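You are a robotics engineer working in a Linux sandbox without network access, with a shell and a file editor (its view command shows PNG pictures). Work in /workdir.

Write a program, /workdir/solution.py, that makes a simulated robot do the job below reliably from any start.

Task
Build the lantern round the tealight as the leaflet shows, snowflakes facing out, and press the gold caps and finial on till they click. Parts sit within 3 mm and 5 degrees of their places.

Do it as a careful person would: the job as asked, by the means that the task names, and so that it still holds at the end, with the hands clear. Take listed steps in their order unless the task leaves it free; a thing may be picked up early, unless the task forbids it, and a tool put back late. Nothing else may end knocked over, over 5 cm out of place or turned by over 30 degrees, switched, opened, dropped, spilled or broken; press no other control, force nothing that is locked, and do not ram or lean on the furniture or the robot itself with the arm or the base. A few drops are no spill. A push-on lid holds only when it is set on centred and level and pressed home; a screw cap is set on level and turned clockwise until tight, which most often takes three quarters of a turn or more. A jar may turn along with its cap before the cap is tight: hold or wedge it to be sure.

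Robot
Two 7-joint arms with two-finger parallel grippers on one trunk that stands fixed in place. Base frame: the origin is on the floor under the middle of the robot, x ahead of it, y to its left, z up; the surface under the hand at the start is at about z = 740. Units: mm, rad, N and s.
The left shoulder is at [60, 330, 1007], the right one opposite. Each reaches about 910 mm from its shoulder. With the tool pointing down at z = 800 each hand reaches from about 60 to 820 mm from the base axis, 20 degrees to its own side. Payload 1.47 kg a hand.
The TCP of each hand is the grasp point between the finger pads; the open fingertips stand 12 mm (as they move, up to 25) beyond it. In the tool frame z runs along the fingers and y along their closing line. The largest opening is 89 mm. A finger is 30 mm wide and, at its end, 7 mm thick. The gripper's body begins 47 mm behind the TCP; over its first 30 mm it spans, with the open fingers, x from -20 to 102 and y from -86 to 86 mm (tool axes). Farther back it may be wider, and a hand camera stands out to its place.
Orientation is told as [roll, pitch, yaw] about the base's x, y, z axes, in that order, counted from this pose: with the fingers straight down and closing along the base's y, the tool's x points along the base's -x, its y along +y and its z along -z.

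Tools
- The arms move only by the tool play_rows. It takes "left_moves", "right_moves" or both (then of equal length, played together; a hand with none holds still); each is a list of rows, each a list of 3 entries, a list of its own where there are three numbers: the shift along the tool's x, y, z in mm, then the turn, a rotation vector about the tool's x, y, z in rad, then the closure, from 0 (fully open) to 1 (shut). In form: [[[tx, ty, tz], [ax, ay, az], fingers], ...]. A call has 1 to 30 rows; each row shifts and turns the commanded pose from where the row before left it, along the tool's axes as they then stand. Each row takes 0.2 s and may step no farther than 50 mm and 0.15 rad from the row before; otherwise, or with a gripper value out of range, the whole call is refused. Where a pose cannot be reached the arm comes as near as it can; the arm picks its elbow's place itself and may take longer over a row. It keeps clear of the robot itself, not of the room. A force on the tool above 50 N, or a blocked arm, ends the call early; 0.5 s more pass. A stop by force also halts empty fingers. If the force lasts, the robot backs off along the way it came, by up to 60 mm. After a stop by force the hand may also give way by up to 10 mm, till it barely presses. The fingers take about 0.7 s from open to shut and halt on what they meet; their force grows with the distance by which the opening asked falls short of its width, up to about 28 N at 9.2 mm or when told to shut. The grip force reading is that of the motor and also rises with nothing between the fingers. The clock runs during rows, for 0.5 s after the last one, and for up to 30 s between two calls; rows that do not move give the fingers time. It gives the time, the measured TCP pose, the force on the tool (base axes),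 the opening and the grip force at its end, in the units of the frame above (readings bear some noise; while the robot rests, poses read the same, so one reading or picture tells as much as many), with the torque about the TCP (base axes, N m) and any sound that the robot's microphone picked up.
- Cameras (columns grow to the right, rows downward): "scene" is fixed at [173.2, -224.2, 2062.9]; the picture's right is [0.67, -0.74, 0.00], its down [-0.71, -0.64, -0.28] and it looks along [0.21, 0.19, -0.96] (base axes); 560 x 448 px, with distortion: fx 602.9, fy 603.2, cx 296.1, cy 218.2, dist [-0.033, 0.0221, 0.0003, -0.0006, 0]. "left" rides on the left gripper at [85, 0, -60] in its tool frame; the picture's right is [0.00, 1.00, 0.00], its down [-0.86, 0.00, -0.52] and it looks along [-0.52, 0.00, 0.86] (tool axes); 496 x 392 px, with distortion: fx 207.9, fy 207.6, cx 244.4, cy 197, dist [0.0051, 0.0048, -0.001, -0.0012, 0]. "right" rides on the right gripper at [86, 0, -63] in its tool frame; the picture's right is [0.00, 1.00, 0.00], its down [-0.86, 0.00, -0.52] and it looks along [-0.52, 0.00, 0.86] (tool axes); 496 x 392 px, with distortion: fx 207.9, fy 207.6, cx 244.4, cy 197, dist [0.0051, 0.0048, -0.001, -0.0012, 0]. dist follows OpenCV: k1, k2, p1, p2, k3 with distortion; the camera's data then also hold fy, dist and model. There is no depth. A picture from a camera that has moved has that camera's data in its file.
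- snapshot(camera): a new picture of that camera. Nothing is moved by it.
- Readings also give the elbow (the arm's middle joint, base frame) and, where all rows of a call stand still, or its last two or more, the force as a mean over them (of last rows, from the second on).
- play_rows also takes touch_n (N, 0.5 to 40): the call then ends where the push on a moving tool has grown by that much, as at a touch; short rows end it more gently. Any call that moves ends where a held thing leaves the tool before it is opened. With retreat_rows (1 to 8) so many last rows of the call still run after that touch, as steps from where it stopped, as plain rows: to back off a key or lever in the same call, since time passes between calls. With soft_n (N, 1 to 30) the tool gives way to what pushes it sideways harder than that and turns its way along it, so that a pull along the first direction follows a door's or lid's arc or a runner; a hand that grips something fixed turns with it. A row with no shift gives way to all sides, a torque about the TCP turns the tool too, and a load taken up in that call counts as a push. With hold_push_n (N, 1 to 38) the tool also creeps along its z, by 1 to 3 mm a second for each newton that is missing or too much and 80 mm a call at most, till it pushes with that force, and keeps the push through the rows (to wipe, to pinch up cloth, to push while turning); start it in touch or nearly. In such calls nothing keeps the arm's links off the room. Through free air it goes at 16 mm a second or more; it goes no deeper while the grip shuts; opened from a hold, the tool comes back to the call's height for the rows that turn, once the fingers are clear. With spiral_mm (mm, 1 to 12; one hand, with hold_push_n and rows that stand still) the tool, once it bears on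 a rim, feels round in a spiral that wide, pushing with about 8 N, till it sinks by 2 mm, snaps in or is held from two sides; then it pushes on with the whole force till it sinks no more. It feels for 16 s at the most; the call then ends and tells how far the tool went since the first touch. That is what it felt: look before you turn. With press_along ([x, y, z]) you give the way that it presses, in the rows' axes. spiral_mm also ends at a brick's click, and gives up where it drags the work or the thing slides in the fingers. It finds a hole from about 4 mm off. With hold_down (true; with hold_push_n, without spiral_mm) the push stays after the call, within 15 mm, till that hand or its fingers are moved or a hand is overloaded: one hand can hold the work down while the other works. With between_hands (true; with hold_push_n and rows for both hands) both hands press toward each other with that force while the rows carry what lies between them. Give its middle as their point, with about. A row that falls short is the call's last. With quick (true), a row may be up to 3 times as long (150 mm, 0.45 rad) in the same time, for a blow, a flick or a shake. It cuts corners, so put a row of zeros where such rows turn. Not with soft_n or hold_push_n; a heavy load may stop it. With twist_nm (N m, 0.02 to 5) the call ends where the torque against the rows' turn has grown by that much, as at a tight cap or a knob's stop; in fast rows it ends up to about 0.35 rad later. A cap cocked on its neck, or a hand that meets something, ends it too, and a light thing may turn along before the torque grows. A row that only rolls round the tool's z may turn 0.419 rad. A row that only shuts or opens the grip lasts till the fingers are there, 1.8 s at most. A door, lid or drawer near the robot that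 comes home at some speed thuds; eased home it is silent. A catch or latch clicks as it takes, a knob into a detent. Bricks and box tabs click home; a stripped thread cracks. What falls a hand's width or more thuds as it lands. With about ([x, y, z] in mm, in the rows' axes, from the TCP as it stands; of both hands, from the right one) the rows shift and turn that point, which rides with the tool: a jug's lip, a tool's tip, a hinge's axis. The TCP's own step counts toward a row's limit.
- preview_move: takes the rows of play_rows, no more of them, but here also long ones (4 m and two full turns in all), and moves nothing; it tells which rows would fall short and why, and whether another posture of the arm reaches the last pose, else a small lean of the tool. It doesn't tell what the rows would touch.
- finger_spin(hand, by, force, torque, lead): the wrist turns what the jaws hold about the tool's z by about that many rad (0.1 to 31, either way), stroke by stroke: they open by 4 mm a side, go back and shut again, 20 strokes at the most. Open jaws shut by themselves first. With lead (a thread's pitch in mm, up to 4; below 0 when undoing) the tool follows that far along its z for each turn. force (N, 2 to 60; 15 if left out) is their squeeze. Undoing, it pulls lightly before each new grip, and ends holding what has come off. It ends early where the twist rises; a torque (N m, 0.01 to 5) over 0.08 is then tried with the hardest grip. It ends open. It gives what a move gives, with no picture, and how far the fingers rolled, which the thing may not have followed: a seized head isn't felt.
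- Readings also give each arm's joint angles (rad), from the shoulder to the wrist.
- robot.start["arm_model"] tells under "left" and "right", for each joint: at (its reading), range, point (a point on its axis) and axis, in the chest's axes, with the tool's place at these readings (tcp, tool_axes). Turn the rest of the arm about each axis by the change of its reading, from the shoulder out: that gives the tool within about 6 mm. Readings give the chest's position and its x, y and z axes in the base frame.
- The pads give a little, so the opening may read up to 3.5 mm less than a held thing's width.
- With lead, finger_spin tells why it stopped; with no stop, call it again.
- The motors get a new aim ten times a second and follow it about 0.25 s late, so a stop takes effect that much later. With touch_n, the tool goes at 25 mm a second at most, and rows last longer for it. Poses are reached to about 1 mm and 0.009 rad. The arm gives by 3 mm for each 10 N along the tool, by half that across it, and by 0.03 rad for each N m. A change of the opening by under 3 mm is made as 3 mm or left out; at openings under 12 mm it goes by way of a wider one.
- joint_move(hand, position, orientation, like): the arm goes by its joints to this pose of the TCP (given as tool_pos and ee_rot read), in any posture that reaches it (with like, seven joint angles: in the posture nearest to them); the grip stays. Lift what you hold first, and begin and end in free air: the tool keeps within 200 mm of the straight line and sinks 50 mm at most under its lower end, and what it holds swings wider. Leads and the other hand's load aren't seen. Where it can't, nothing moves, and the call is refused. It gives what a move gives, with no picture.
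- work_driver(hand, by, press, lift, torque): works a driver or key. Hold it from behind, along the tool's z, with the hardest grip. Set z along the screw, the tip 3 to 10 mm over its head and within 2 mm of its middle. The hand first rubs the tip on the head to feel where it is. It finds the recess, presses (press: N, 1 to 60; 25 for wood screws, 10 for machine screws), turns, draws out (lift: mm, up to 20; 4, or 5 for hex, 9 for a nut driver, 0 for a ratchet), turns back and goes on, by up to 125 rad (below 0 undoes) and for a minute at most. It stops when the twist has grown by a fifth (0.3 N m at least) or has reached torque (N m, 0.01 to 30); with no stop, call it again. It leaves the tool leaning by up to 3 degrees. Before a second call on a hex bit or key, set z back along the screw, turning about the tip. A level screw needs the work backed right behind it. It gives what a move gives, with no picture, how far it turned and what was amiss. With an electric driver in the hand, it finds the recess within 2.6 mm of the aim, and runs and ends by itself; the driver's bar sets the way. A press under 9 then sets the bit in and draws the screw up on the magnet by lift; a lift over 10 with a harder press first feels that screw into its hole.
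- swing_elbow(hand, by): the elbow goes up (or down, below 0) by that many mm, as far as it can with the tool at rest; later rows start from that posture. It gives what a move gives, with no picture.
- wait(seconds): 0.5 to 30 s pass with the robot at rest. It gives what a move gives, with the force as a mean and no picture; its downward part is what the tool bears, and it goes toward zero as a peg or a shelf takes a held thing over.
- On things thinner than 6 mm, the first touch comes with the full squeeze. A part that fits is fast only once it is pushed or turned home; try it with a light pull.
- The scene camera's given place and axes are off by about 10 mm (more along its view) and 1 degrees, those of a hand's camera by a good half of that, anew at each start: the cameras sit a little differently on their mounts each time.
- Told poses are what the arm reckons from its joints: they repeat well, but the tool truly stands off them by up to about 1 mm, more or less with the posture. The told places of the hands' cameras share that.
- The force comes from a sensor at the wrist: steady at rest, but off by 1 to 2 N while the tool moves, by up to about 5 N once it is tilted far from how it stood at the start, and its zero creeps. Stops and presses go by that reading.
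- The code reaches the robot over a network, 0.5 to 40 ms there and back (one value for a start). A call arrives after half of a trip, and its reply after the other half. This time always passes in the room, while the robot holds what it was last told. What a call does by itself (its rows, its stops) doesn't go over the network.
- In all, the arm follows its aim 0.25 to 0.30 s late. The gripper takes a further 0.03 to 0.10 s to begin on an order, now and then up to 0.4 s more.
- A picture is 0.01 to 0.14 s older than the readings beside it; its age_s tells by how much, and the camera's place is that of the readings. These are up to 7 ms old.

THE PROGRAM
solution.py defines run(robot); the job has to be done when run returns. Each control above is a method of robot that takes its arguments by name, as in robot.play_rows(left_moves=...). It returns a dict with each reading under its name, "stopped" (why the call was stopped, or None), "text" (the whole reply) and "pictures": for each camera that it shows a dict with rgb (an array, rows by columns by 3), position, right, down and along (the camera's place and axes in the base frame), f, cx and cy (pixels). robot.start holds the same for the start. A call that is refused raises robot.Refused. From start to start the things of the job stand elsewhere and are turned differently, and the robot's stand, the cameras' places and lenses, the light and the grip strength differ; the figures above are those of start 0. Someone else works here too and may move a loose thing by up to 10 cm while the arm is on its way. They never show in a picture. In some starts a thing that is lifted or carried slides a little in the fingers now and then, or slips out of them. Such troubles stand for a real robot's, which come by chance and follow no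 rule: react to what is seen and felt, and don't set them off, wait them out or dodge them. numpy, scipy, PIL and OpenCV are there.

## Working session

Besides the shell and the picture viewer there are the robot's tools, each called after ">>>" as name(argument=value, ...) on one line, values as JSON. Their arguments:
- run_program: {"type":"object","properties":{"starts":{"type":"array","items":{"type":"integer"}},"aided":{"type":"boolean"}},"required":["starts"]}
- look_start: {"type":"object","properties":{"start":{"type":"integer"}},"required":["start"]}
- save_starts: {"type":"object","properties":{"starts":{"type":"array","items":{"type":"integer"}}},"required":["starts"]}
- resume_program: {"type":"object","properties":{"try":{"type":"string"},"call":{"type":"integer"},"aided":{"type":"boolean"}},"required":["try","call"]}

Start 0 reads:
time: 0.0
left_tool_pos: [426.2, 180.2, 1082.3]
left_ee_rot: [0.0, 0.0, 0.001]
left_wrist_force: [0.0, 0.0, 0.0]
left_moment: [0.0, 0.0, 0.0]
left_grip_width: 88.8
left_grasp_force: 0.0
left_joint angles: [0.677, -0.29, -0.244, 2.0, -0.07, 1.424, -2.688]
left_elbow: [41.0, 361.9, 1301.9]
right_tool_pos: [427.7, -177.1, 1001.9]
right_ee_rot: [0.0, 0.0, 0.0]
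right_wrist_force: [0.0, 0.0, 0.0]
right_moment: [0.0, 0.0, 0.0]
right_grip_width: 88.8
right_grasp_force: 0.1
right_joint angles: [1.435, -0.449, -0.894, 2.197, -0.363, 1.257, -2.435]
right_elbow: [87.1, -432.0, 1285.0]
chest position: [0.1, -0.1, 1007.1]
chest axes: [[1.0, 0.0004, 0.0], [-0.0004, 1.0, 0.0], [0.0, 0.0, 1.0]]
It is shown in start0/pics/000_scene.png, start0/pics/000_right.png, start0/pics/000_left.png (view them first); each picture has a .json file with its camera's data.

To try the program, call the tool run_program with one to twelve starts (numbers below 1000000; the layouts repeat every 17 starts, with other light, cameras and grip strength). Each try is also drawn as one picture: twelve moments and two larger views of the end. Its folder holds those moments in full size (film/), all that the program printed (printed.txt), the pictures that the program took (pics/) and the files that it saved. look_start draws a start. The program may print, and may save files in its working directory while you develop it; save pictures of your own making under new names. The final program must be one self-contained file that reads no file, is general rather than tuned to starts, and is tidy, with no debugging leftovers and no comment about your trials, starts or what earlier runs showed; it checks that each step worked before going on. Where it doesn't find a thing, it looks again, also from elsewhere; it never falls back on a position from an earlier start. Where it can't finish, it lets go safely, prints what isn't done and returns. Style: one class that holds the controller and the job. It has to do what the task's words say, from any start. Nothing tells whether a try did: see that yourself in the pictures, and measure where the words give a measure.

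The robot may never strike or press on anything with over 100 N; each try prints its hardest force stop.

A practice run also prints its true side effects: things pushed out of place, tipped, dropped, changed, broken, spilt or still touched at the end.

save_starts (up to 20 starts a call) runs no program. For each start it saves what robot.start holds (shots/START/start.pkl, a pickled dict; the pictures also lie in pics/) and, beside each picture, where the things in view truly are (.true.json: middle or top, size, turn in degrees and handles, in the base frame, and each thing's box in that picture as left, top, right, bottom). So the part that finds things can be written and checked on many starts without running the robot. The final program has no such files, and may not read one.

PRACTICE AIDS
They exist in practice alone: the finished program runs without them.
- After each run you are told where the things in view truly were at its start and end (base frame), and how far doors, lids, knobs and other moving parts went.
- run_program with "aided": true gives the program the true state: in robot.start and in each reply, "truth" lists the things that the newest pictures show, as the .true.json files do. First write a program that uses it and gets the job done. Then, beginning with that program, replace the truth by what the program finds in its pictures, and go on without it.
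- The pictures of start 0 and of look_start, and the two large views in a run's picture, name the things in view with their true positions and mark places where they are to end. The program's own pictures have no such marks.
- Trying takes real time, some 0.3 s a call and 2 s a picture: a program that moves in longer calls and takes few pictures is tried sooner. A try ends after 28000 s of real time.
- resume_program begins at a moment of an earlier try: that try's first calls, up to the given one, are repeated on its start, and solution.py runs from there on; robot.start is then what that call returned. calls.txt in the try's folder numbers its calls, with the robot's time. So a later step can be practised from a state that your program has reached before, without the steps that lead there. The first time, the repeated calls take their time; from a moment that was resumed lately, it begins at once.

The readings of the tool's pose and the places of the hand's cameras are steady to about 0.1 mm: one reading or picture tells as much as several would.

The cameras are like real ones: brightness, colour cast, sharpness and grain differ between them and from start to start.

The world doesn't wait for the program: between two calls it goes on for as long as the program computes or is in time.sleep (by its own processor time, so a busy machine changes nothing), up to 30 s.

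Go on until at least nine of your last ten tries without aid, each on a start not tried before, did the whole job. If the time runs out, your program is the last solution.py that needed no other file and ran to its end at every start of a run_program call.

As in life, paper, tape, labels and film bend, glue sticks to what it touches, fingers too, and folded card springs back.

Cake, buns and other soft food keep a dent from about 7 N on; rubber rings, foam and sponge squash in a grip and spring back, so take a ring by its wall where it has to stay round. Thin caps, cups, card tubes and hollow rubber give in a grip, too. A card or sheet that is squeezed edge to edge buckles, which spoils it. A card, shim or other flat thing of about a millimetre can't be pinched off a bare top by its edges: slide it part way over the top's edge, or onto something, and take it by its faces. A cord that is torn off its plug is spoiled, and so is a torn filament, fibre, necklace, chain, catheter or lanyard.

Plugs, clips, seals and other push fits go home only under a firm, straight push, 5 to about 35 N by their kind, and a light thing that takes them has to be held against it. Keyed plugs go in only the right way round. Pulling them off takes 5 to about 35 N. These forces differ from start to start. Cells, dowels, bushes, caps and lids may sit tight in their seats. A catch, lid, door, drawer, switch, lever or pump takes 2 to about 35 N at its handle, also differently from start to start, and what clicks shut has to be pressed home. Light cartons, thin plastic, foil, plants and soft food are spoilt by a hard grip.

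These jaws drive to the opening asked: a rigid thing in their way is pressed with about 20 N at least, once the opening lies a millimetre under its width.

```bash
cd /workdir; ls -laR . | head -50; cat start0/pics/*.json; nproc; free -g; python3 -c "import cv2, scipy, numpy; print(cv2.__version__, scipy.__version__, numpy.__version__)"; python3 --version; pip list 2>/dev/null
```

```text
.:
total 16
drwxr-xr-x  4 agent agent 4096 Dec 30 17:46 .
drwxr-xr-x 22 root  root  4096 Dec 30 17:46 ..
drwxr-xr-x  2 agent agent 4096 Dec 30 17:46 pics
drwxr-xr-x  3 agent agent 4096 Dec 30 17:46 start0

./pics:
total 8
drwxr-xr-x 2 agent agent 4096 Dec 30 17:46 .
drwxr-xr-x 4 agent agent 4096 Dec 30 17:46 ..

./start0:
total 12
drwxr-xr-x 3 agent agent 4096 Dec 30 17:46 .
drwxr-xr-x 4 agent agent 4096 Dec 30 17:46 ..
drwxr-xr-x 2 agent agent 4096 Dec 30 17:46 pics

./start0/pics:
total 952
drwxr-xr-x 2 agent agent   4096 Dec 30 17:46 .
drwxr-xr-x 3 agent agent   4096 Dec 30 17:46 ..
-rw-r--r-- 1 agent agent    270 Jan  1  1970 000_left.json
-rw-r--r-- 1 agent agent 280312 Jan  1  1970 000_left.png
-rw-r--r-- 1 agent agent    272 Jan  1  1970 000_right.json
-rw-r--r-- 1 agent agent 312906 Jan  1  1970 000_right.png
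-rw-r--r-- 1 agent agent    274 Jan  1  1970 000_scene.json
-rw-r--r-- 1 agent agent 356233 Jan  1  1970 000_scene.png
{"position": [341.2, 180.2, 1142.7], "right": [-0.0012, 1.0, 0.0001], "down": [0.8556, 0.001, 0.5176], "along": [0.5176, 0.0007, -0.8556], "f": 207.9, "cx": 244.4, "cy": 197.0, "fy": 207.6, "dist": [0.0051, 0.0048, -0.001, -0.0012, 0], "model": "radial", "age_s": 0.091}{"position": [341.8, -177.4, 1066.6], "right": [-0.0009, 1.0, 0.0006], "down": [0.8556, 0.0004, 0.5178], "along": [0.5178, 0.0009, -0.8556], "f": 207.9, "cx": 244.4, "cy": 197.0, "fy": 207.6, "dist": [0.0051, 0.0048, -0.001, -0.0012, 0], "model": "radial", "age_s": 0.088}{"position": [173.2, -224.2, 2062.9], "right": [0.6699, -0.7425, 0.0], "down": [-0.7123, -0.6427, -0.282], "along": [0.2093, 0.1889, -0.9594], "f": 602.9, "cx": 296.1, "cy": 218.2, "fy": 603.2, "dist": [-0.033, 0.0221, 0.0003, -0.0006, 0], "model": "radial", "age_s": 0.078}2
               total        used        free      shared  buff/cache   available
Mem:               3           0           3           0           0           3
Swap:              0           0           0
4.12.0 1.16.1 2.3.5
Python 3.13.15
```

View /workdir/start0/pics/000_scene.png

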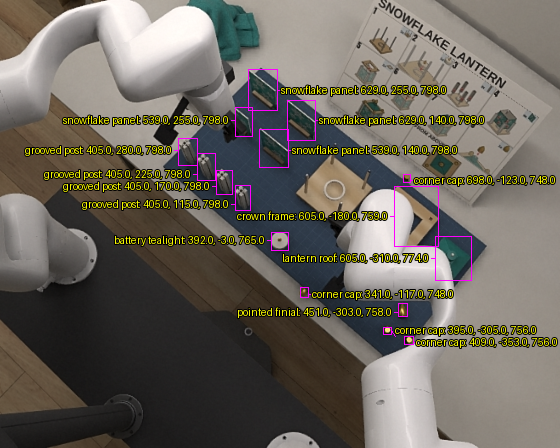

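View /workdir/start0/pics/000_right.png

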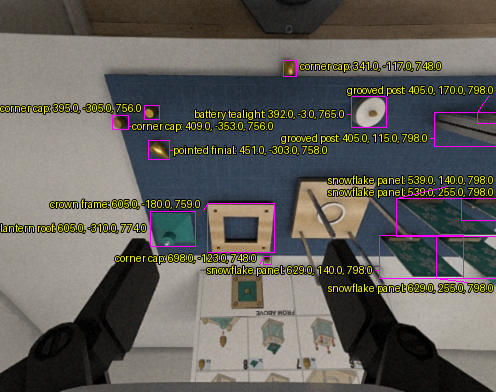

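View /workdir/start0/pics/000_left.png

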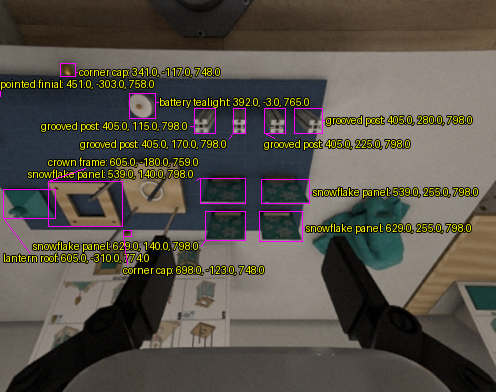

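>>> save_starts(starts=[0,1,2,3,4,5,6,7,8,9,10,11,12,13,14,15,16])

```text
shots/0: start.pkl, pics/000_scene.true.json, pics/000_right.true.json, pics/000_left.true.json
shots/1: start.pkl, pics/000_scene.true.json, pics/000_right.true.json, pics/000_left.true.json
shots/2: start.pkl, pics/000_scene.true.json, pics/000_right.true.json, pics/000_left.true.json
shots/3: start.pkl, pics/000_scene.true.json, pics/000_right.true.json, pics/000_left.true.json
shots/4: start.pkl, pics/000_scene.true.json, pics/000_right.true.json, pics/000_left.true.json
shots/5: start.pkl, pics/000_scene.true.json, pics/000_right.true.json, pics/000_left.true.json
shots/6: start.pkl, pics/000_scene.true.json, pics/000_right.true.json, pics/000_left.true.json
shots/7: start.pkl, pics/000_scene.true.json, pics/000_right.true.json, pics/000_left.true.json
shots/8: start.pkl, pics/000_scene.true.json, pics/000_right.true.json, pics/000_left.true.json
shots/9: start.pkl, pics/000_scene.true.json, pics/000_right.true.json, pics/000_left.true.json
shots/10: start.pkl, pics/000_scene.true.json, pics/000_right.true.json, pics/000_left.true.json
shots/11: start.pkl, pics/000_scene.true.json, pics/000_right.true.json, pics/000_left.true.json
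shots/12: start.pkl, pics/000_scene.true.json, pics/000_right.true.json, pics/000_left.true.json
shots/13: start.pkl, pics/000_scene.true.json, pics/000_right.true.json, pics/000_left.true.json
shots/14: start.pkl, pics/000_scene.true.json, pics/000_right.true.json, pics/000_left.true.json
shots/15: start.pkl, pics/000_scene.true.json, pics/000_right.true.json, pics/000_left.true.json
shots/16: start.pkl, pics/000_scene.true.json, pics/000_right.true.json, pics/000_left.true.json
```

```bash
cd /workdir; ls -R shots/0; cat shots/0/pics/000_scene.true.json; echo; cat shots/0/pics/000_left.true.json; echo; python3 -c "
import pickle
s=pickle.load(open('shots/0/start.pkl','rb'))
for k,v in s.items():
    if k=='pictures':
        for c,p in v.items():
            print(c,{a:(b.shape if hasattr(b,'shape') and a=='rgb' else b) for a,b in p.items()})
    else: print(k,repr(v))
"
```

```text
shots/0:
pics
start.pkl

shots/0/pics:
000_left.json
000_left.png
000_left.true.json
000_right.json
000_right.png
000_right.true.json
000_scene.json
000_scene.png
000_scene.true.json
{"time_s": 0.0, "things": [{"name": "battery tealight", "centre": [392.0, -3.0, 765.0], "size": [38.0, 38.0, 34.0], "yaw": -79.0, "tilt": 0, "foot_top_z": [748.0, 782.0], "box": [271, 232, 288, 250]}, {"name": "grooved post", "centre": [405.0, 280.0, 798.0], "size": [18.0, 18.0, 100.0], "yaw": -90.0, "tilt": 0, "foot_top_z": [748.0, 848.0], "box": [178, 138, 197, 165]}, {"name": "snowflake panel", "centre": [539.0, 255.0, 798.0], "size": [80.0, 2.0, 100.0], "yaw": -90.0, "tilt": 1, "foot_top_z": [748.0, 848.0], "box": [235, 107, 252, 136]}, {"name": "grooved post", "centre": [405.0, 225.0, 798.0], "size": [18.0, 18.0, 100.0], "yaw": -90.0, "tilt": 0, "foot_top_z": [748.0, 848.0], "box": [197, 153, 215, 180]},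 {"name": "snowflake panel", "centre": [539.0, 140.0, 798.0], "size": [80.0, 2.0, 100.0], "yaw": -90.0, "tilt": 1, "foot_top_z": [748.0, 848.0], "box": [259, 129, 288, 167]}, {"name": "grooved post", "centre": [405.0, 170.0, 798.0], "size": [18.0, 18.0, 100.0], "yaw": -90.0, "tilt": 0, "foot_top_z": [748.0, 848.0], "box": [216, 170, 232, 194]}, {"name": "snowflake panel", "centre": [629.0, 255.0, 798.0], "size": [80.0, 2.0, 100.0], "yaw": -90.0, "tilt": 1, "foot_top_z": [748.0, 848.0], "box": [248, 69, 277, 110]}, {"name": "grooved post", "centre": [405.0, 115.0, 798.0], "size": [18.0, 18.0, 100.0], "yaw": -90.0, "tilt": 0, "foot_top_z": [748.0, 848.0], "box": [235, 185, 250, 210]}, {"name": "snowflake panel", "centre": [629.0, 140.0, 798.0], "size": [80.0, 2.0, 100.0], "yaw": -90.0, "tilt": 1, "foot_top_z": [748.0, 848.0], "box": [287, 100, 315, 140]}, {"name": "crown frame", "centre": [605.0, -180.0, 759.0], "size": [118.0, 118.0, 6.0], "yaw": -90.0, "tilt": 0, "foot_top_z": [756.0, 762.0], "box": [394, 186, 438, 246]}, {"name": "lantern roof", "centre": [605.0, -310.0, 774.0], "size": [74.0, 74.0, 53.0], "yaw": -90.0, "tilt": 0, "foot_top_z": [748.0, 801.0], "box": [435, 236, 471, 280]}, {"name": "corner cap", "centre": [409.0, -353.0, 756.0], "size": [16.0, 16.0, 16.0], "yaw": 128.0, "tilt": 0, "foot_top_z": [748.0, 764.0], "box": [404, 336, 413, 344]}, {"name": "corner cap", "centre": [698.0, -123.0, 748.0], "size": [16.0, 16.0, 16.0], "yaw": -25.0, "tilt": 0, "foot_top_z": [740.0, 756.0], "box": [403, 174, 410, 182]}, {"name": "corner cap", "centre": [341.0, -117.0, 748.0], "size": [16.0, 16.0, 16.0], "yaw": -80.0, "tilt": 90, "foot_top_z": [738.0, 758.0], "box": [300, 287, 308, 297]}, {"name": "corner cap", "centre": [395.0, -305.0, 756.0], "size": [16.0, 16.0, 16.0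], "yaw": -90.0, "tilt": 0, "foot_top_z": [748.0, 764.0], "box": [383, 327, 391, 334]}, {"name": "pointed finial", "centre": [451.0, -303.0, 758.0], "size": [20.0, 20.0, 28.0], "yaw": 38.0, "tilt": 90, "foot_top_z": [748.0, 768.0], "box": [398, 303, 407, 316]}]}
{"time_s": 0.0, "things": [{"name": "battery tealight", "centre": [392.0, -3.0, 765.0], "size": [38.0, 38.0, 34.0], "yaw": -79.0, "tilt": 0, "foot_top_z": [748.0, 782.0], "box": [129, 93, 155, 118]}, {"name": "grooved post", "centre": [405.0, 280.0, 798.0], "size": [18.0, 18.0, 100.0], "yaw": -90.0, "tilt": 0, "foot_top_z": [748.0, 848.0], "box": [294, 108, 322, 133]}, {"name": "snowflake panel", "centre": [539.0, 255.0, 798.0], "size": [80.0, 2.0, 100.0], "yaw": -90.0, "tilt": 1, "foot_top_z": [748.0, 848.0], "box": [261, 179, 309, 203]}, {"name": "grooved post", "centre": [405.0, 225.0, 798.0], "size": [18.0, 18.0, 100.0], "yaw": -90.0, "tilt": 0, "foot_top_z": [748.0, 848.0], "box": [264, 108, 285, 133]}, {"name": "snowflake panel", "centre": [539.0, 140.0, 798.0], "size": [80.0, 2.0, 100.0], "yaw": -90.0, "tilt": 1, "foot_top_z": [748.0, 848.0], "box": [200, 178, 245, 203]}, {"name": "grooved post", "centre": [405.0, 170.0, 798.0], "size": [18.0, 18.0, 100.0], "yaw": -90.0, "tilt": 0, "foot_top_z": [748.0, 848.0], "box": [233, 108, 245, 133]}, {"name": "snowflake panel", "centre": [629.0, 255.0, 798.0], "size": [80.0, 2.0, 100.0], "yaw": -90.0, "tilt": 1, "foot_top_z": [748.0, 848.0], "box": [259, 211, 302, 241]}, {"name": "grooved post", "centre": [405.0, 115.0, 798.0], "size": [18.0, 18.0, 100.0], "yaw": -90.0, "tilt": 0, "foot_top_z": [748.0, 848.0], "box": [194, 108, 215, 133]}, {"name": "snowflake panel", "centre": [629.0, 140.0, 798.0], "size": [80.0, 2.0, 100.0], "yaw": -90.0, "tilt": 1, "foot_top_z":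 [748.0, 848.0], "box": [205, 211, 245, 240]}, {"name": "crown frame", "centre": [605.0, -180.0, 759.0], "size": [118.0, 118.0, 6.0], "yaw": -90.0, "tilt": 0, "foot_top_z": [756.0, 762.0], "box": [48, 181, 122, 226]}, {"name": "lantern roof", "centre": [605.0, -310.0, 774.0], "size": [74.0, 74.0, 53.0], "yaw": -90.0, "tilt": 0, "foot_top_z": [748.0, 801.0], "box": [3, 189, 55, 218]}, {"name": "corner cap", "centre": [409.0, -353.0, 756.0], "size": [16.0, 16.0, 16.0], "yaw": 128.0, "tilt": 0, "foot_top_z": [748.0, 764.0]}, {"name": "corner cap", "centre": [698.0, -123.0, 748.0], "size": [16.0, 16.0, 16.0], "yaw": -25.0, "tilt": 0, "foot_top_z": [740.0, 756.0], "box": [123, 230, 131, 236]}, {"name": "corner cap", "centre": [341.0, -117.0, 748.0], "size": [16.0, 16.0, 16.0], "yaw": -80.0, "tilt": 90, "foot_top_z": [738.0, 758.0], "box": [60, 63, 75, 76]}, {"name": "corner cap", "centre": [395.0, -305.0, 756.0], "size": [16.0, 16.0, 16.0], "yaw": -90.0, "tilt": 0, "foot_top_z": [748.0, 764.0]}, {"name": "pointed finial", "centre": [451.0, -303.0, 758.0], "size": [20.0, 20.0, 28.0], "yaw": 38.0, "tilt": 90, "foot_top_z": [748.0, 768.0], "box": [-13, 129, -3, 143]}]}
stopped None
text 'time: 0.0\nleft_tool_pos: [426.2, 180.2, 1082.3]\nleft_ee_rot: [0.0, 0.0, 0.001]\nleft_wrist_force: [0.0, 0.0, 0.0]\nleft_moment: [0.0, 0.0, 0.0]\nleft_grip_width: 88.8\nleft_grasp_force: 0.0\nleft_joint angles: [0.677, -0.29, -0.244, 2.0, -0.07, 1.424, -2.688]\nleft_elbow: [41.0, 361.9, 1301.9]\nright_tool_pos: [427.7, -177.1, 1001.9]\nright_ee_rot: [0.0, 0.0, 0.0]\nright_wrist_force: [0.0, 0.0, 0.0]\nright_moment: [0.0, 0.0, 0.0]\nright_grip_width: 88.8\nright_grasp_force: 0.1\nright_joint angles: [1.435, -0.449, -0.894, 2.197, -0.363, 1.257, -2.435]\nright_elbow: [87.1, -432.0, 1285.0]\nchest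 position: [0.1, -0.1, 1007.1]\nchest axes: [[1.0, 0.0004, 0.0], [-0.0004, 1.0, 0.0], [0.0, 0.0, 1.0]]'
time 0.0
left_tool_pos [426.2, 180.2, 1082.3]
left_ee_rot [0.0, 0.0, 0.001]
left_wrist_force [0.0, 0.0, 0.0]
left_moment [0.0, 0.0, 0.0]
left_grip_width 88.8
left_grasp_force 0.0
left_joint angles [0.677, -0.29, -0.244, 2.0, -0.07, 1.424, -2.688]
left_elbow [41.0, 361.9, 1301.9]
right_tool_pos [427.7, -177.1, 1001.9]
right_ee_rot [0.0, 0.0, 0.0]
right_wrist_force [0.0, 0.0, 0.0]
right_moment [0.0, 0.0, 0.0]
right_grip_width 88.8
right_grasp_force 0.1
right_joint angles [1.435, -0.449, -0.894, 2.197, -0.363, 1.257, -2.435]
right_elbow [87.1, -432.0, 1285.0]
chest position [0.1, -0.1, 1007.1]
chest axes [[1.0, 0.0004, 0.0], [-0.0004, 1.0, 0.0], [0.0, 0.0, 1.0]]
scene {'position': array([ 173.2, -224.2, 2062.9]), 'right': array([ 0.6699, -0.7425,  0.    ]), 'down': array([-0.7123, -0.6427, -0.282 ]), 'along': array([ 0.2093,  0.1889, -0.9594]), 'f': 602.9, 'cx': 296.1, 'cy': 218.2, 'fy': 603.2, 'dist': array([-0.033 ,  0.0221,  0.0003, -0.0006,  0.    ]), 'model': 'radial', 'age_s': 0.078, 'rgb': (448, 560, 3)}
right {'position': array([ 341.8, -177.4, 1066.6]), 'right': array([-9.e-04,  1.e+00,  6.e-04]), 'down': array([8.556e-01, 4.000e-04, 5.178e-01]), 'along': array([ 0.5178,  0.0009, -0.8556]), 'f': 207.9, 'cx': 244.4, 'cy': 197.0, 'fy': 207.6, 'dist': array([ 0.0051,  0.0048, -0.001 , -0.0012,  0.    ]), 'model': 'radial', 'age_s': 0.088, 'rgb': (392, 496, 3)}
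left {'position': array([ 341.2,  180.2, 1142.7]), 'right': array([-1.2e-03,  1.0e+00,  1.0e-04]), 'down': array([0.8556, 0.001 , 0.5176]), 'along': array([ 5.176e-01,  7.000e-04, -8.556e-01]), 'f': 207.9, 'cx': 244.4, 'cy': 197.0, 'fy': 207.6, 'dist': array([ 0.0051,  0.0048, -0.001 , -0.0012,  0.    ]), 'model': 'radial', 'age_s': 0.091, 'rgb': (392, 496, 3)}
arm_model {'left': {'at': [0.67684, -0.2899, -0.24365, 1.99945, -0.06981, 1.42384, -2.68816], 'range': [[-3.05433, 3.05433], [-2.02458, 2.05949], [-3.05433, 3.05433], [-0.05236, 3.15905], [-3.05433, 3.05433], [-1.65806, 3.10669], [-3.05433, 3.05433]], 'point': [[60.0, 330.0, 0.0], [60.0, 330.0, 0.0], [-5.3, 382.5, 280.8], [40.7, 361.7, 295.3], [357.8, 213.3, 321.8], [357.8, 213.3, 321.8], [426.2, 180.0, 224.9]], 'axis': [[0.0, 0.0, -1.0], [0.6263, 0.7796, 0.0], [0.2228, -0.179, -0.9583], [0.4276, 0.9013, -0.069], [-0.8894, 0.4331, 0.146], [0.4378, 0.8991, 0.0], [-0.0003, 0.0001, 1.0]], 'slides': [False, False, False, False, False, False, False], 'tcp': [426.3, 180.0, 75.1], 'tool_axes': [[-1.0, -0.0003, -0.0003], [-0.0003, 1.0, -0.0001], [0.0003, -0.0001, -1.0]]}, 'right': {'at': [1.43396, -0.44803, -0.89448, 2.19667, -0.3632, 1.25699, -2.43404], 'range': [[-3.05433, 3.05433], [-2.02458, 2.05949], [-3.05433, 3.05433], [-0.05236, 3.15905], [-3.05433, 3.05433], [-1.65806, 3.10669], [-3.05433, 3.05433]], 'point': [[60.0, -330.0, 0.0], [60.0, -330.0, 0.0], [42.7, -455.7, 264.1], [87.3, -432.0, 278.3], [369.8, -226.7, 241.7], [369.8, -226.7, 241.7], [427.6, -177.2, 144.7]], 'axis': [[0.0, 0.0, 1.0], [-0.9907, 0.1363, 0.0], [-0.0591, -0.4292, 0.9013], [-0.5243, 0.7816, 0.3378], [0.7231, 0.6182, -0.3082], [-0.6499, 0.76, -0.0002], [0.0005, 0.0002, -1.0]], 'slides': [False, False, False, False, False, False, False], 'tcp':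 [427.7, -177.2, -5.1], 'tool_axes': [[-1.0, 0.0, -0.0005], [0.0, 1.0, 0.0002], [0.0005, 0.0002, -1.0]]}}
```

```bash
cd /workdir; cat > mont.py <<'E'
import pickle,numpy as np,cv2,sys
from PIL import Image
for cam in ['scene','right','left']:
  for g,(a,b) in enumerate([(0,9),(9,17)]):
    ims=[]
    for i in range(a,b):
        s=pickle.load(open(f'shots/{i}/start.pkl','rb'))
        im=s['pictures'][cam]['rgb'].copy()
        cv2.putText(im,str(i),(5,25),0,0.9,(255,255,0),2)
        ims.append(im)
    while len(ims)<9: ims.append(np.zeros_like(ims[0]))
    Image.fromarray(np.vstack([np.hstack(ims[i:i+3]) for i in (0,3,6)])).save(f'pics/m_{cam}{g}.png')
s=pickle.load(open(f'shots/0/start.pkl','rb'))
Image.fromarray(cv2.resize(s['pictures']['scene']['rgb'][0:370,150:560],None,fx=3.5,fy=3.5,interpolation=cv2.INTER_CUBIC)).save('pics/a.png')
E
python3 mont.py
```

```text
(no output)
```

View /workdir/pics/a.png

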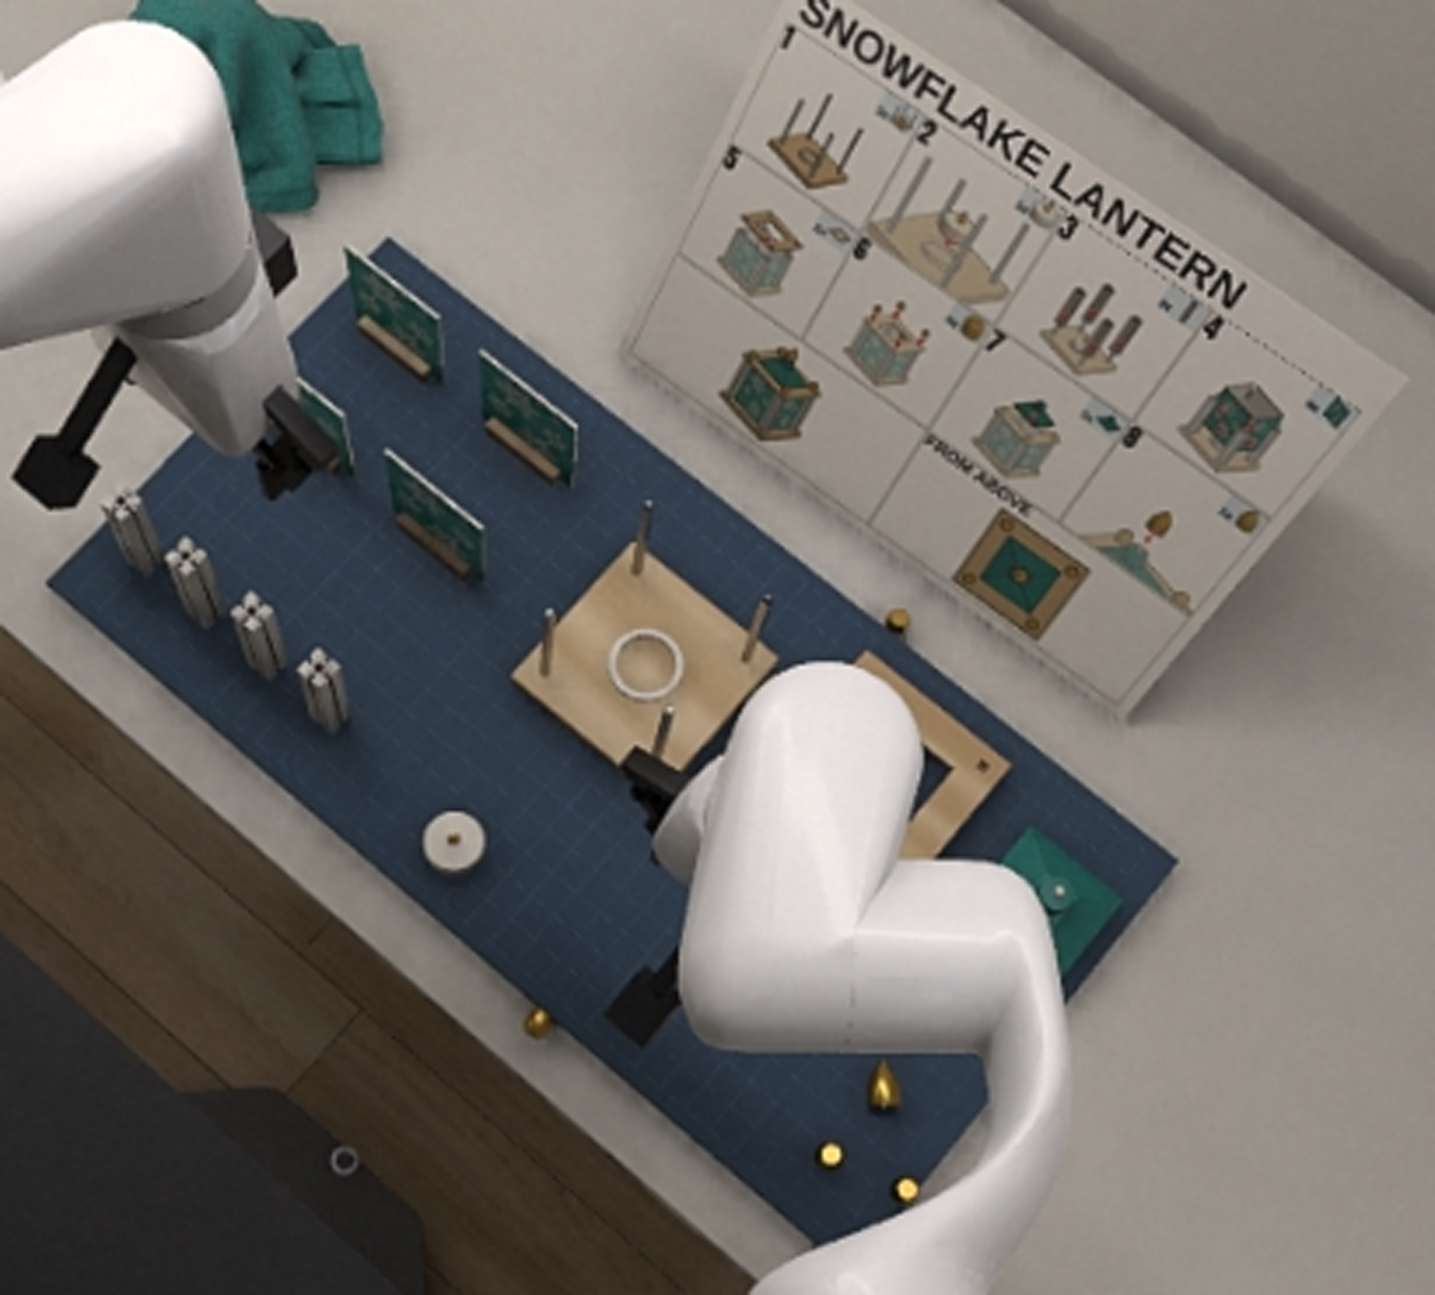

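View /workdir/pics/m_scene0.png

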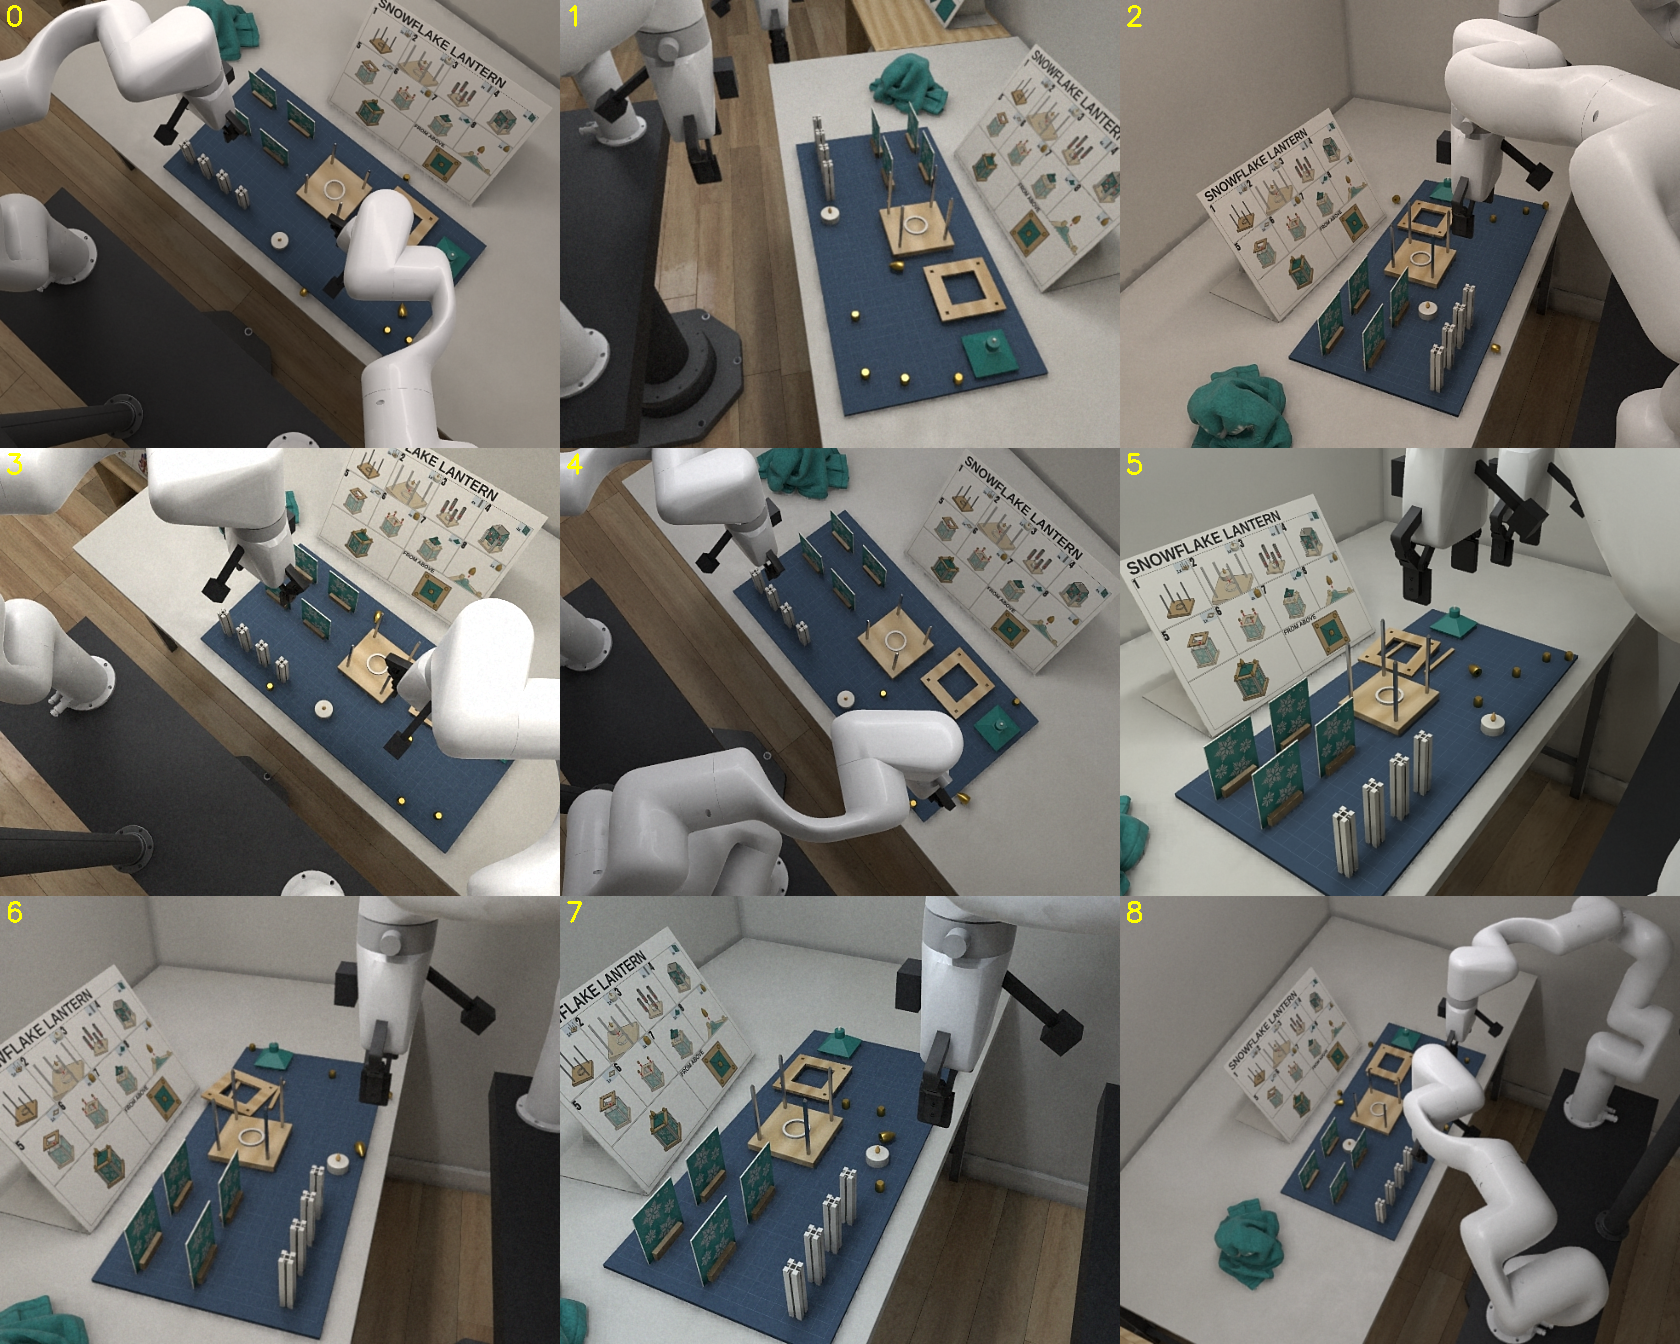

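View /workdir/pics/m_scene1.png

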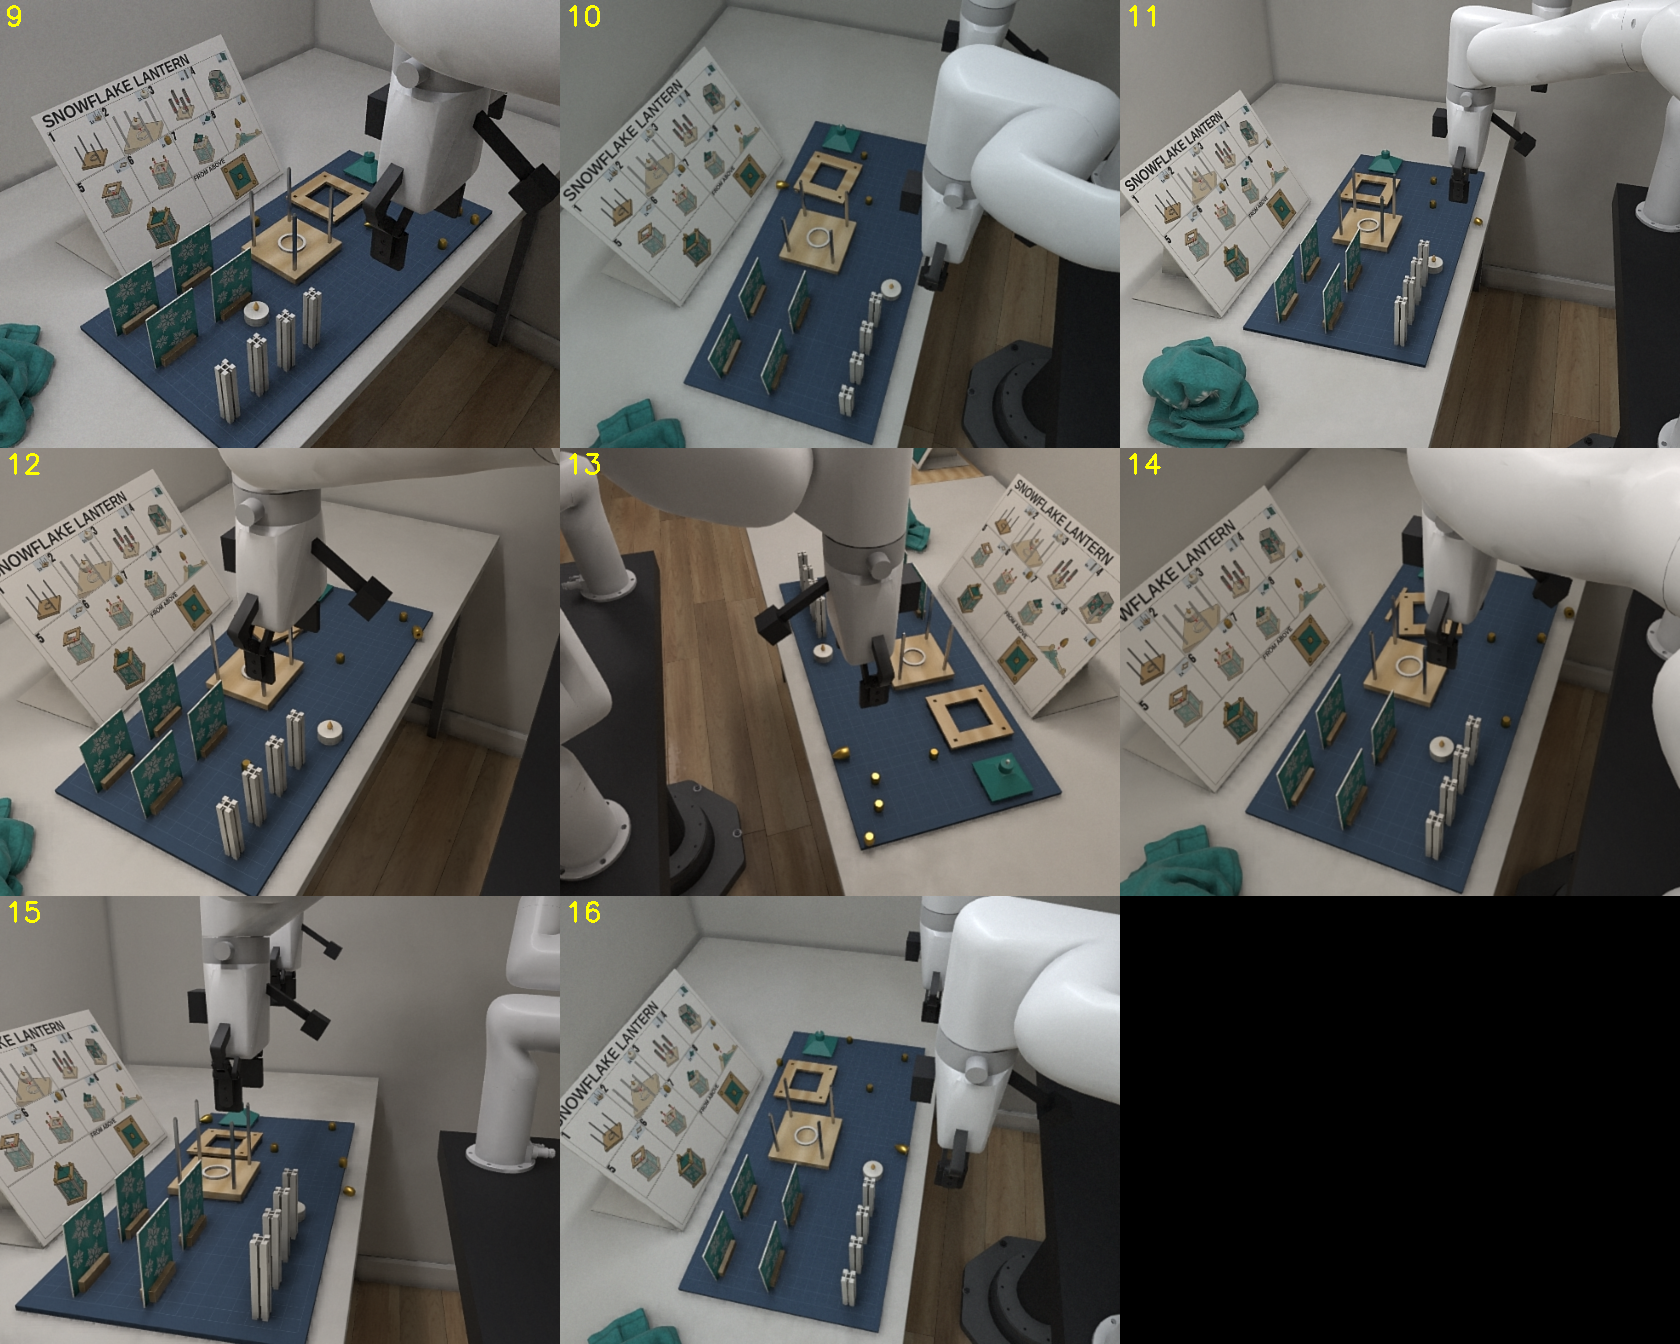

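```bash
cd /workdir; cat > tab.py <<'E'
import json,pickle
for i in range(17):
    seen={}
    for c in ['scene','left','right']:
        for t in json.load(open(f'shots/{i}/pics/000_{c}.true.json'))['things']:
            seen[(t['name'],tuple(t['centre']))]=t
    s=pickle.load(open(f'shots/{i}/start.pkl','rb'))
    print('---',i,s['left_tool_pos'],s['right_tool_pos'],s['chest position'])
    by={}
    for (n,c),t in seen.items():
        by.setdefault(n,[]).append('(%d %d %d y%d t%d)'%(*c,t['yaw'],t['tilt']))
    for n in sorted(by): 
        if n in('grooved post','snowflake panel') : print('  ',n[:12],len(by[n]),by[n][0],by[n][-1])
        else: print('  ',n[:12],' '.join(by[n]))
E
python3 tab.py
```

```text
--- 0 [426.2, 180.2, 1082.3] [427.7, -177.1, 1001.9] [0.1, -0.1, 1007.1]
   battery teal (392 -3 765 y-79 t0)
   corner cap (409 -353 756 y128 t0) (698 -123 748 y-25 t0) (341 -117 748 y-80 t90) (395 -305 756 y-90 t0)
   crown frame (605 -180 759 y-90 t0)
   grooved post 4 (405 280 798 y-90 t0) (405 115 798 y-90 t0)
   lantern roof (605 -310 774 y-90 t0)
   pointed fini (451 -303 758 y38 t90)
   snowflake pa 4 (539 255 798 y-90 t1) (629 140 798 y-90 t1)
--- 1 [491.9, 88.7, 1054.4] [375.8, -270.5, 1102.3] [-0.0, -0.2, 1006.9]
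   battery teal (545 -97 765 y72 t0)
   corner cap (689 -493 756 y81 t0) (605 -477 756 y-43 t0) (550 -346 756 y66 t0) (545 -455 756 y-90 t0)
   crown frame (755 -330 759 y-90 t0)
   grooved post 4 (555 130 798 y-90 t0) (555 -35 798 y-90 t0)
   lantern roof (755 -460 774 y-90 t0)
   pointed fini (648 -254 758 y160 t90)
   snowflake pa 4 (689 105 798 y-90 t1) (779 -10 798 y-90 t1)
--- 2 [374.5, 114.7, 1096.5] [426.1, -279.0, 1102.2] [-0.0, -0.1, 1007.0]
   battery teal (489 15 765 y104 t0)
   corner cap (334 51 748 y-92 t90) (461 -342 756 y28 t0) (355 -448 756 y-59 t0) (395 -405 756 y-90 t0)
   crown frame (605 -280 759 y-90 t0)
   grooved post 4 (405 180 798 y-90 t0) (405 15 798 y-90 t0)
   lantern roof (605 -410 774 y-90 t0)
   pointed fini (721 -345 749 y26 t108)
   snowflake pa 4 (539 155 798 y-90 t1) (629 40 798 y-90 t1)
--- 3 [386.3, 66.5, 1071.9] [387.9, -252.7, 1057.0] [-0.0, 0.1, 1007.1]
   battery teal (358 -98 765 y-105 t0)
   corner cap (320 21 756 y150 t0) (427 -270 756 y-11 t0) (319 -334 756 y103 t0) (345 -405 756 y-90 t0)
   crown frame (538 -285 759 y-174 t0)
   grooved post 4 (355 180 798 y-90 t0) (355 15 798 y-90 t0)
   lantern roof (555 -410 774 y-90 t0)
   pointed fini (601 -49 758 y-165 t90)
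   snowflake pa 4 (489 155 798 y-90 t1) (579 40 798 y-90 t1)
--- 4 [448.6, 113.5, 1041.2] [401.5, -364.0, 1091.0] [0.1, -0.1, 1006.9]
   battery teal (439 -152 765 y-138 t0)
   corner cap (407 -415 756 y123 t0) (511 -194 756 y-61 t0) (727 -395 756 y-1 t0) (445 -405 756 y-90 t0)
   crown frame (655 -280 759 y-90 t0)
   grooved post 4 (455 180 798 y-90 t0) (455 15 798 y-90 t0)
   lantern roof (655 -410 774 y-90 t0)
   pointed fini (497 -473 750 y-164 t89)
   snowflake pa 4 (589 155 798 y-90 t1) (679 40 798 y-90 t1)
--- 5 [386.0, 63.8, 1085.9] [416.8, -201.3, 1025.7] [0.0, -0.2, 1007.2]
   battery teal (385 -112 765 y111 t0)
   corner cap (435 -155 756 y110 t0) (420 -274 756 y127 t0) (361 -384 756 y0 t0) (395 -355 756 y-90 t0)
   crown frame (638 -211 756 y95 t5)
   grooved post 4 (405 230 798 y-90 t0) (405 65 798 y-90 t0)
   lantern roof (605 -360 774 y-90 t0)
   pointed fini (489 -235 758 y-27 t90)
   snowflake pa 4 (539 205 798 y-90 t1) (629 90 798 y-90 t1)
--- 6 [374.0, 116.2, 1073.3] [387.7, -251.7, 1101.3] [0.1, 0.2, 1007.1]
   battery teal (443 -52 765 y88 t0)
   corner cap (385 -299 748 y78 t90) (720 -396 756 y-106 t0) (513 -333 756 y-20 t0) (445 -355 756 y-90 t0)
   crown frame (684 -214 758 y-13 t6)
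   grooved post 4 (455 230 798 y-90 t0) (455 65 798 y-90 t0)
   lantern roof (655 -360 774 y-90 t0)
   pointed fini (410 -98 758 y110 t90)
   snowflake pa 4 (589 205 798 y-90 t1) (679 90 798 y-90 t1)
--- 7 [375.6, 110.6, 1066.7] [399.5, -233.4, 1065.7] [-0.0, -0.1, 1007.0]
   battery teal (510 -70 765 y-90 t0)
   corner cap (483 -10 756 y109 t0) (546 -185 756 y92 t0) (614 -180 756 y-88 t0) (495 -355 756 y-90 t0)
   crown frame (705 -230 759 y-90 t0)
   grooved post 4 (505 230 798 y-90 t0) (505 65 798 y-90 t0)
   lantern roof (705 -360 774 y-90 t0)
   pointed fini (510 -123 758 y-132 t90)
   snowflake pa 4 (639 205 798 y-90 t1) (729 90 798 y-90 t1)
--- 8 [358.7, 157.0, 1089.5] [423.9, -186.0, 1031.9] [-0.1, -0.0, 1007.0]
   battery teal (632 70 765 y-64 t0)
   corner cap (750 -89 748 y-88 t0) (410 -98 756 y127 t0) (751 -299 748 y-2 t0) (445 -355 756 y-90 t0)
   crown frame (654 -247 759 y91 t0)
   grooved post 4 (455 230 798 y-90 t0) (455 65 798 y-90 t0)
   lantern roof (655 -360 774 y-90 t0)
   pointed fini (732 -50 758 y23 t90)
   snowflake pa 4 (589 205 798 y-90 t1) (679 90 798 y-90 t1)
--- 9 [383.7, 79.2, 1092.0] [496.7, -289.6, 1008.7] [0.1, 0.1, 1007.0]
   battery teal (649 32 765 y-152 t0)
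   corner cap (519 -301 756 y90 t0) (509 -402 756 y173 t0) (810 -134 756 y85 t0) (545 -405 756 y-90 t0)
   crown frame (755 -280 759 y-90 t0)
   grooved post 4 (555 180 798 y-90 t0) (555 15 798 y-90 t0)
   lantern roof (755 -410 774 y-90 t0)
   pointed fini (644 -264 758 y54 t90)
   snowflake pa 4 (689 155 798 y-90 t1) (779 40 798 y-90 t1)
--- 10 [422.6, 189.2, 1073.3] [437.8, -151.1, 1049.7] [-0.0, 0.2, 1007.0]
   battery teal (491 96 765 y75 t0)
   corner cap (455 -151 756 y171 t0) (638 -224 756 y-32 t0) (591 -100 756 y-67 t0) (495 -255 756 y-90 t0)
   crown frame (695 -136 759 y175 t0)
   grooved post 4 (505 330 798 y-90 t0) (505 165 798 y-90 t0)
   lantern roof (705 -260 774 y-90 t0)
   pointed fini (785 -85 758 y-77 t90)
   snowflake pa 4 (639 305 798 y-90 t1) (729 190 798 y-90 t1)
--- 11 [484.4, 94.8, 1015.3] [389.4, -249.7, 1079.6] [-0.1, -0.1, 1007.0]
   battery teal (544 13 765 y139 t0)
   corner cap (617 -316 756 y-89 t0) (481 -179 748 y-112 t90) (595 -210 756 y-180 t0) (545 -355 756 y-90 t0)
   crown frame (755 -230 759 y-90 t0)
   grooved post 4 (555 230 798 y-90 t0) (555 65 798 y-90 t0)
   lantern roof (755 -360 774 y-90 t0)
   pointed fini (561 -444 749 y169 t108)
   snowflake pa 4 (689 205 798 y-90 t1) (779 90 798 y-90 t1)
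--- 12 [424.5, 183.6, 1026.3] [404.5, -224.5, 1102.4] [-0.0, -0.0, 1007.0]
   battery teal (436 44 765 y67 t0)
   corner cap (514 159 756 y-177 t0) (500 -130 756 y-99 t0) (525 -357 756 y10 t0) (445 -305 756 y-90 t0)
   crown frame (665 -179 759 y-26 t0)
   grooved post 4 (455 280 798 y-90 t0) (455 115 798 y-90 t0)
   lantern roof (655 -310 774 y-90 t0)
   pointed fini (406 -270 758 y-53 t90)
   snowflake pa 4 (589 255 798 y-90 t1) (679 140 798 y-90 t1)
--- 13 [445.7, 124.7, 1054.2] [465.8, -387.6, 1054.1] [-0.1, -0.0, 1007.0]
   battery teal (493 -51 765 y-176 t0)
   corner cap (465 -452 756 y-151 t0) (505 -357 756 y46 t0) (614 -339 756 y11 t0) (495 -405 756 y-90 t0)
   crown frame (705 -280 759 y-90 t0)
   grooved post 4 (505 180 798 y-90 t0) (505 15 798 y-90 t0)
   lantern roof (705 -410 774 y-90 t0)
   pointed fini (463 -296 758 y-178 t90)
   snowflake pa 4 (639 155 798 y-90 t1) (729 40 798 y-90 t1)
--- 14 [370.7, 126.5, 1089.5] [412.5, -211.6, 1087.0] [-0.0, 0.1, 1006.9]
   battery teal (401 68 765 y-83 t0)
   corner cap (397 -202 756 y7 t0) (320 -21 756 y155 t0) (309 -234 756 y164 t0) (345 -355 756 y-90 t0)
   crown frame (527 -221 759 y112 t0)
   grooved post 4 (355 230 798 y-90 t0) (355 65 798 y-90 t0)
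   lantern roof (555 -360 774 y-90 t0)
   pointed fini (277 -334 749 y-165 t108)
   snowflake pa 4 (489 205 798 y-90 t1) (579 90 798 y-90 t1)
--- 15 [460.1, 51.0, 972.8] [485.8, -320.2, 1041.3] [0.1, 0.2, 1006.9]
   battery teal (411 -34 765 y75 t0)
   corner cap (333 -132 748 y-118 t90) (492 -268 756 y118 t0) (354 -227 756 y-93 t0) (395 -405 756 y-90 t0)
   crown frame (589 -266 759 y89 t0)
   grooved post 4 (405 180 798 y-90 t0) (405 15 798 y-90 t0)
   lantern roof (605 -410 774 y-90 t0)
   pointed fini (677 -387 758 y47 t90)
   snowflake pa 4 (539 155 798 y-90 t1) (629 40 798 y-90 t1)
--- 16 [393.6, 243.5, 1083.4] [444.7, -128.3, 1018.7] [-0.1, -0.1, 1006.9]
   battery teal (512 81 765 y149 t0)
   corner cap (559 -139 756 y175 t0) (639 -293 756 y-180 t0) (786 -182 756 y-87 t0) (495 -255 756 y-90 t0)
   crown frame (705 -130 759 y-90 t0)
   grooved post 4 (505 330 798 y-90 t0) (505 165 798 y-90 t0)
   lantern roof (705 -260 774 y-90 t0)
   pointed fini (466 17 758 y-16 t90)
   snowflake pa 4 (639 305 798 y-90 t1) (729 190 798 y-90 t1)
```

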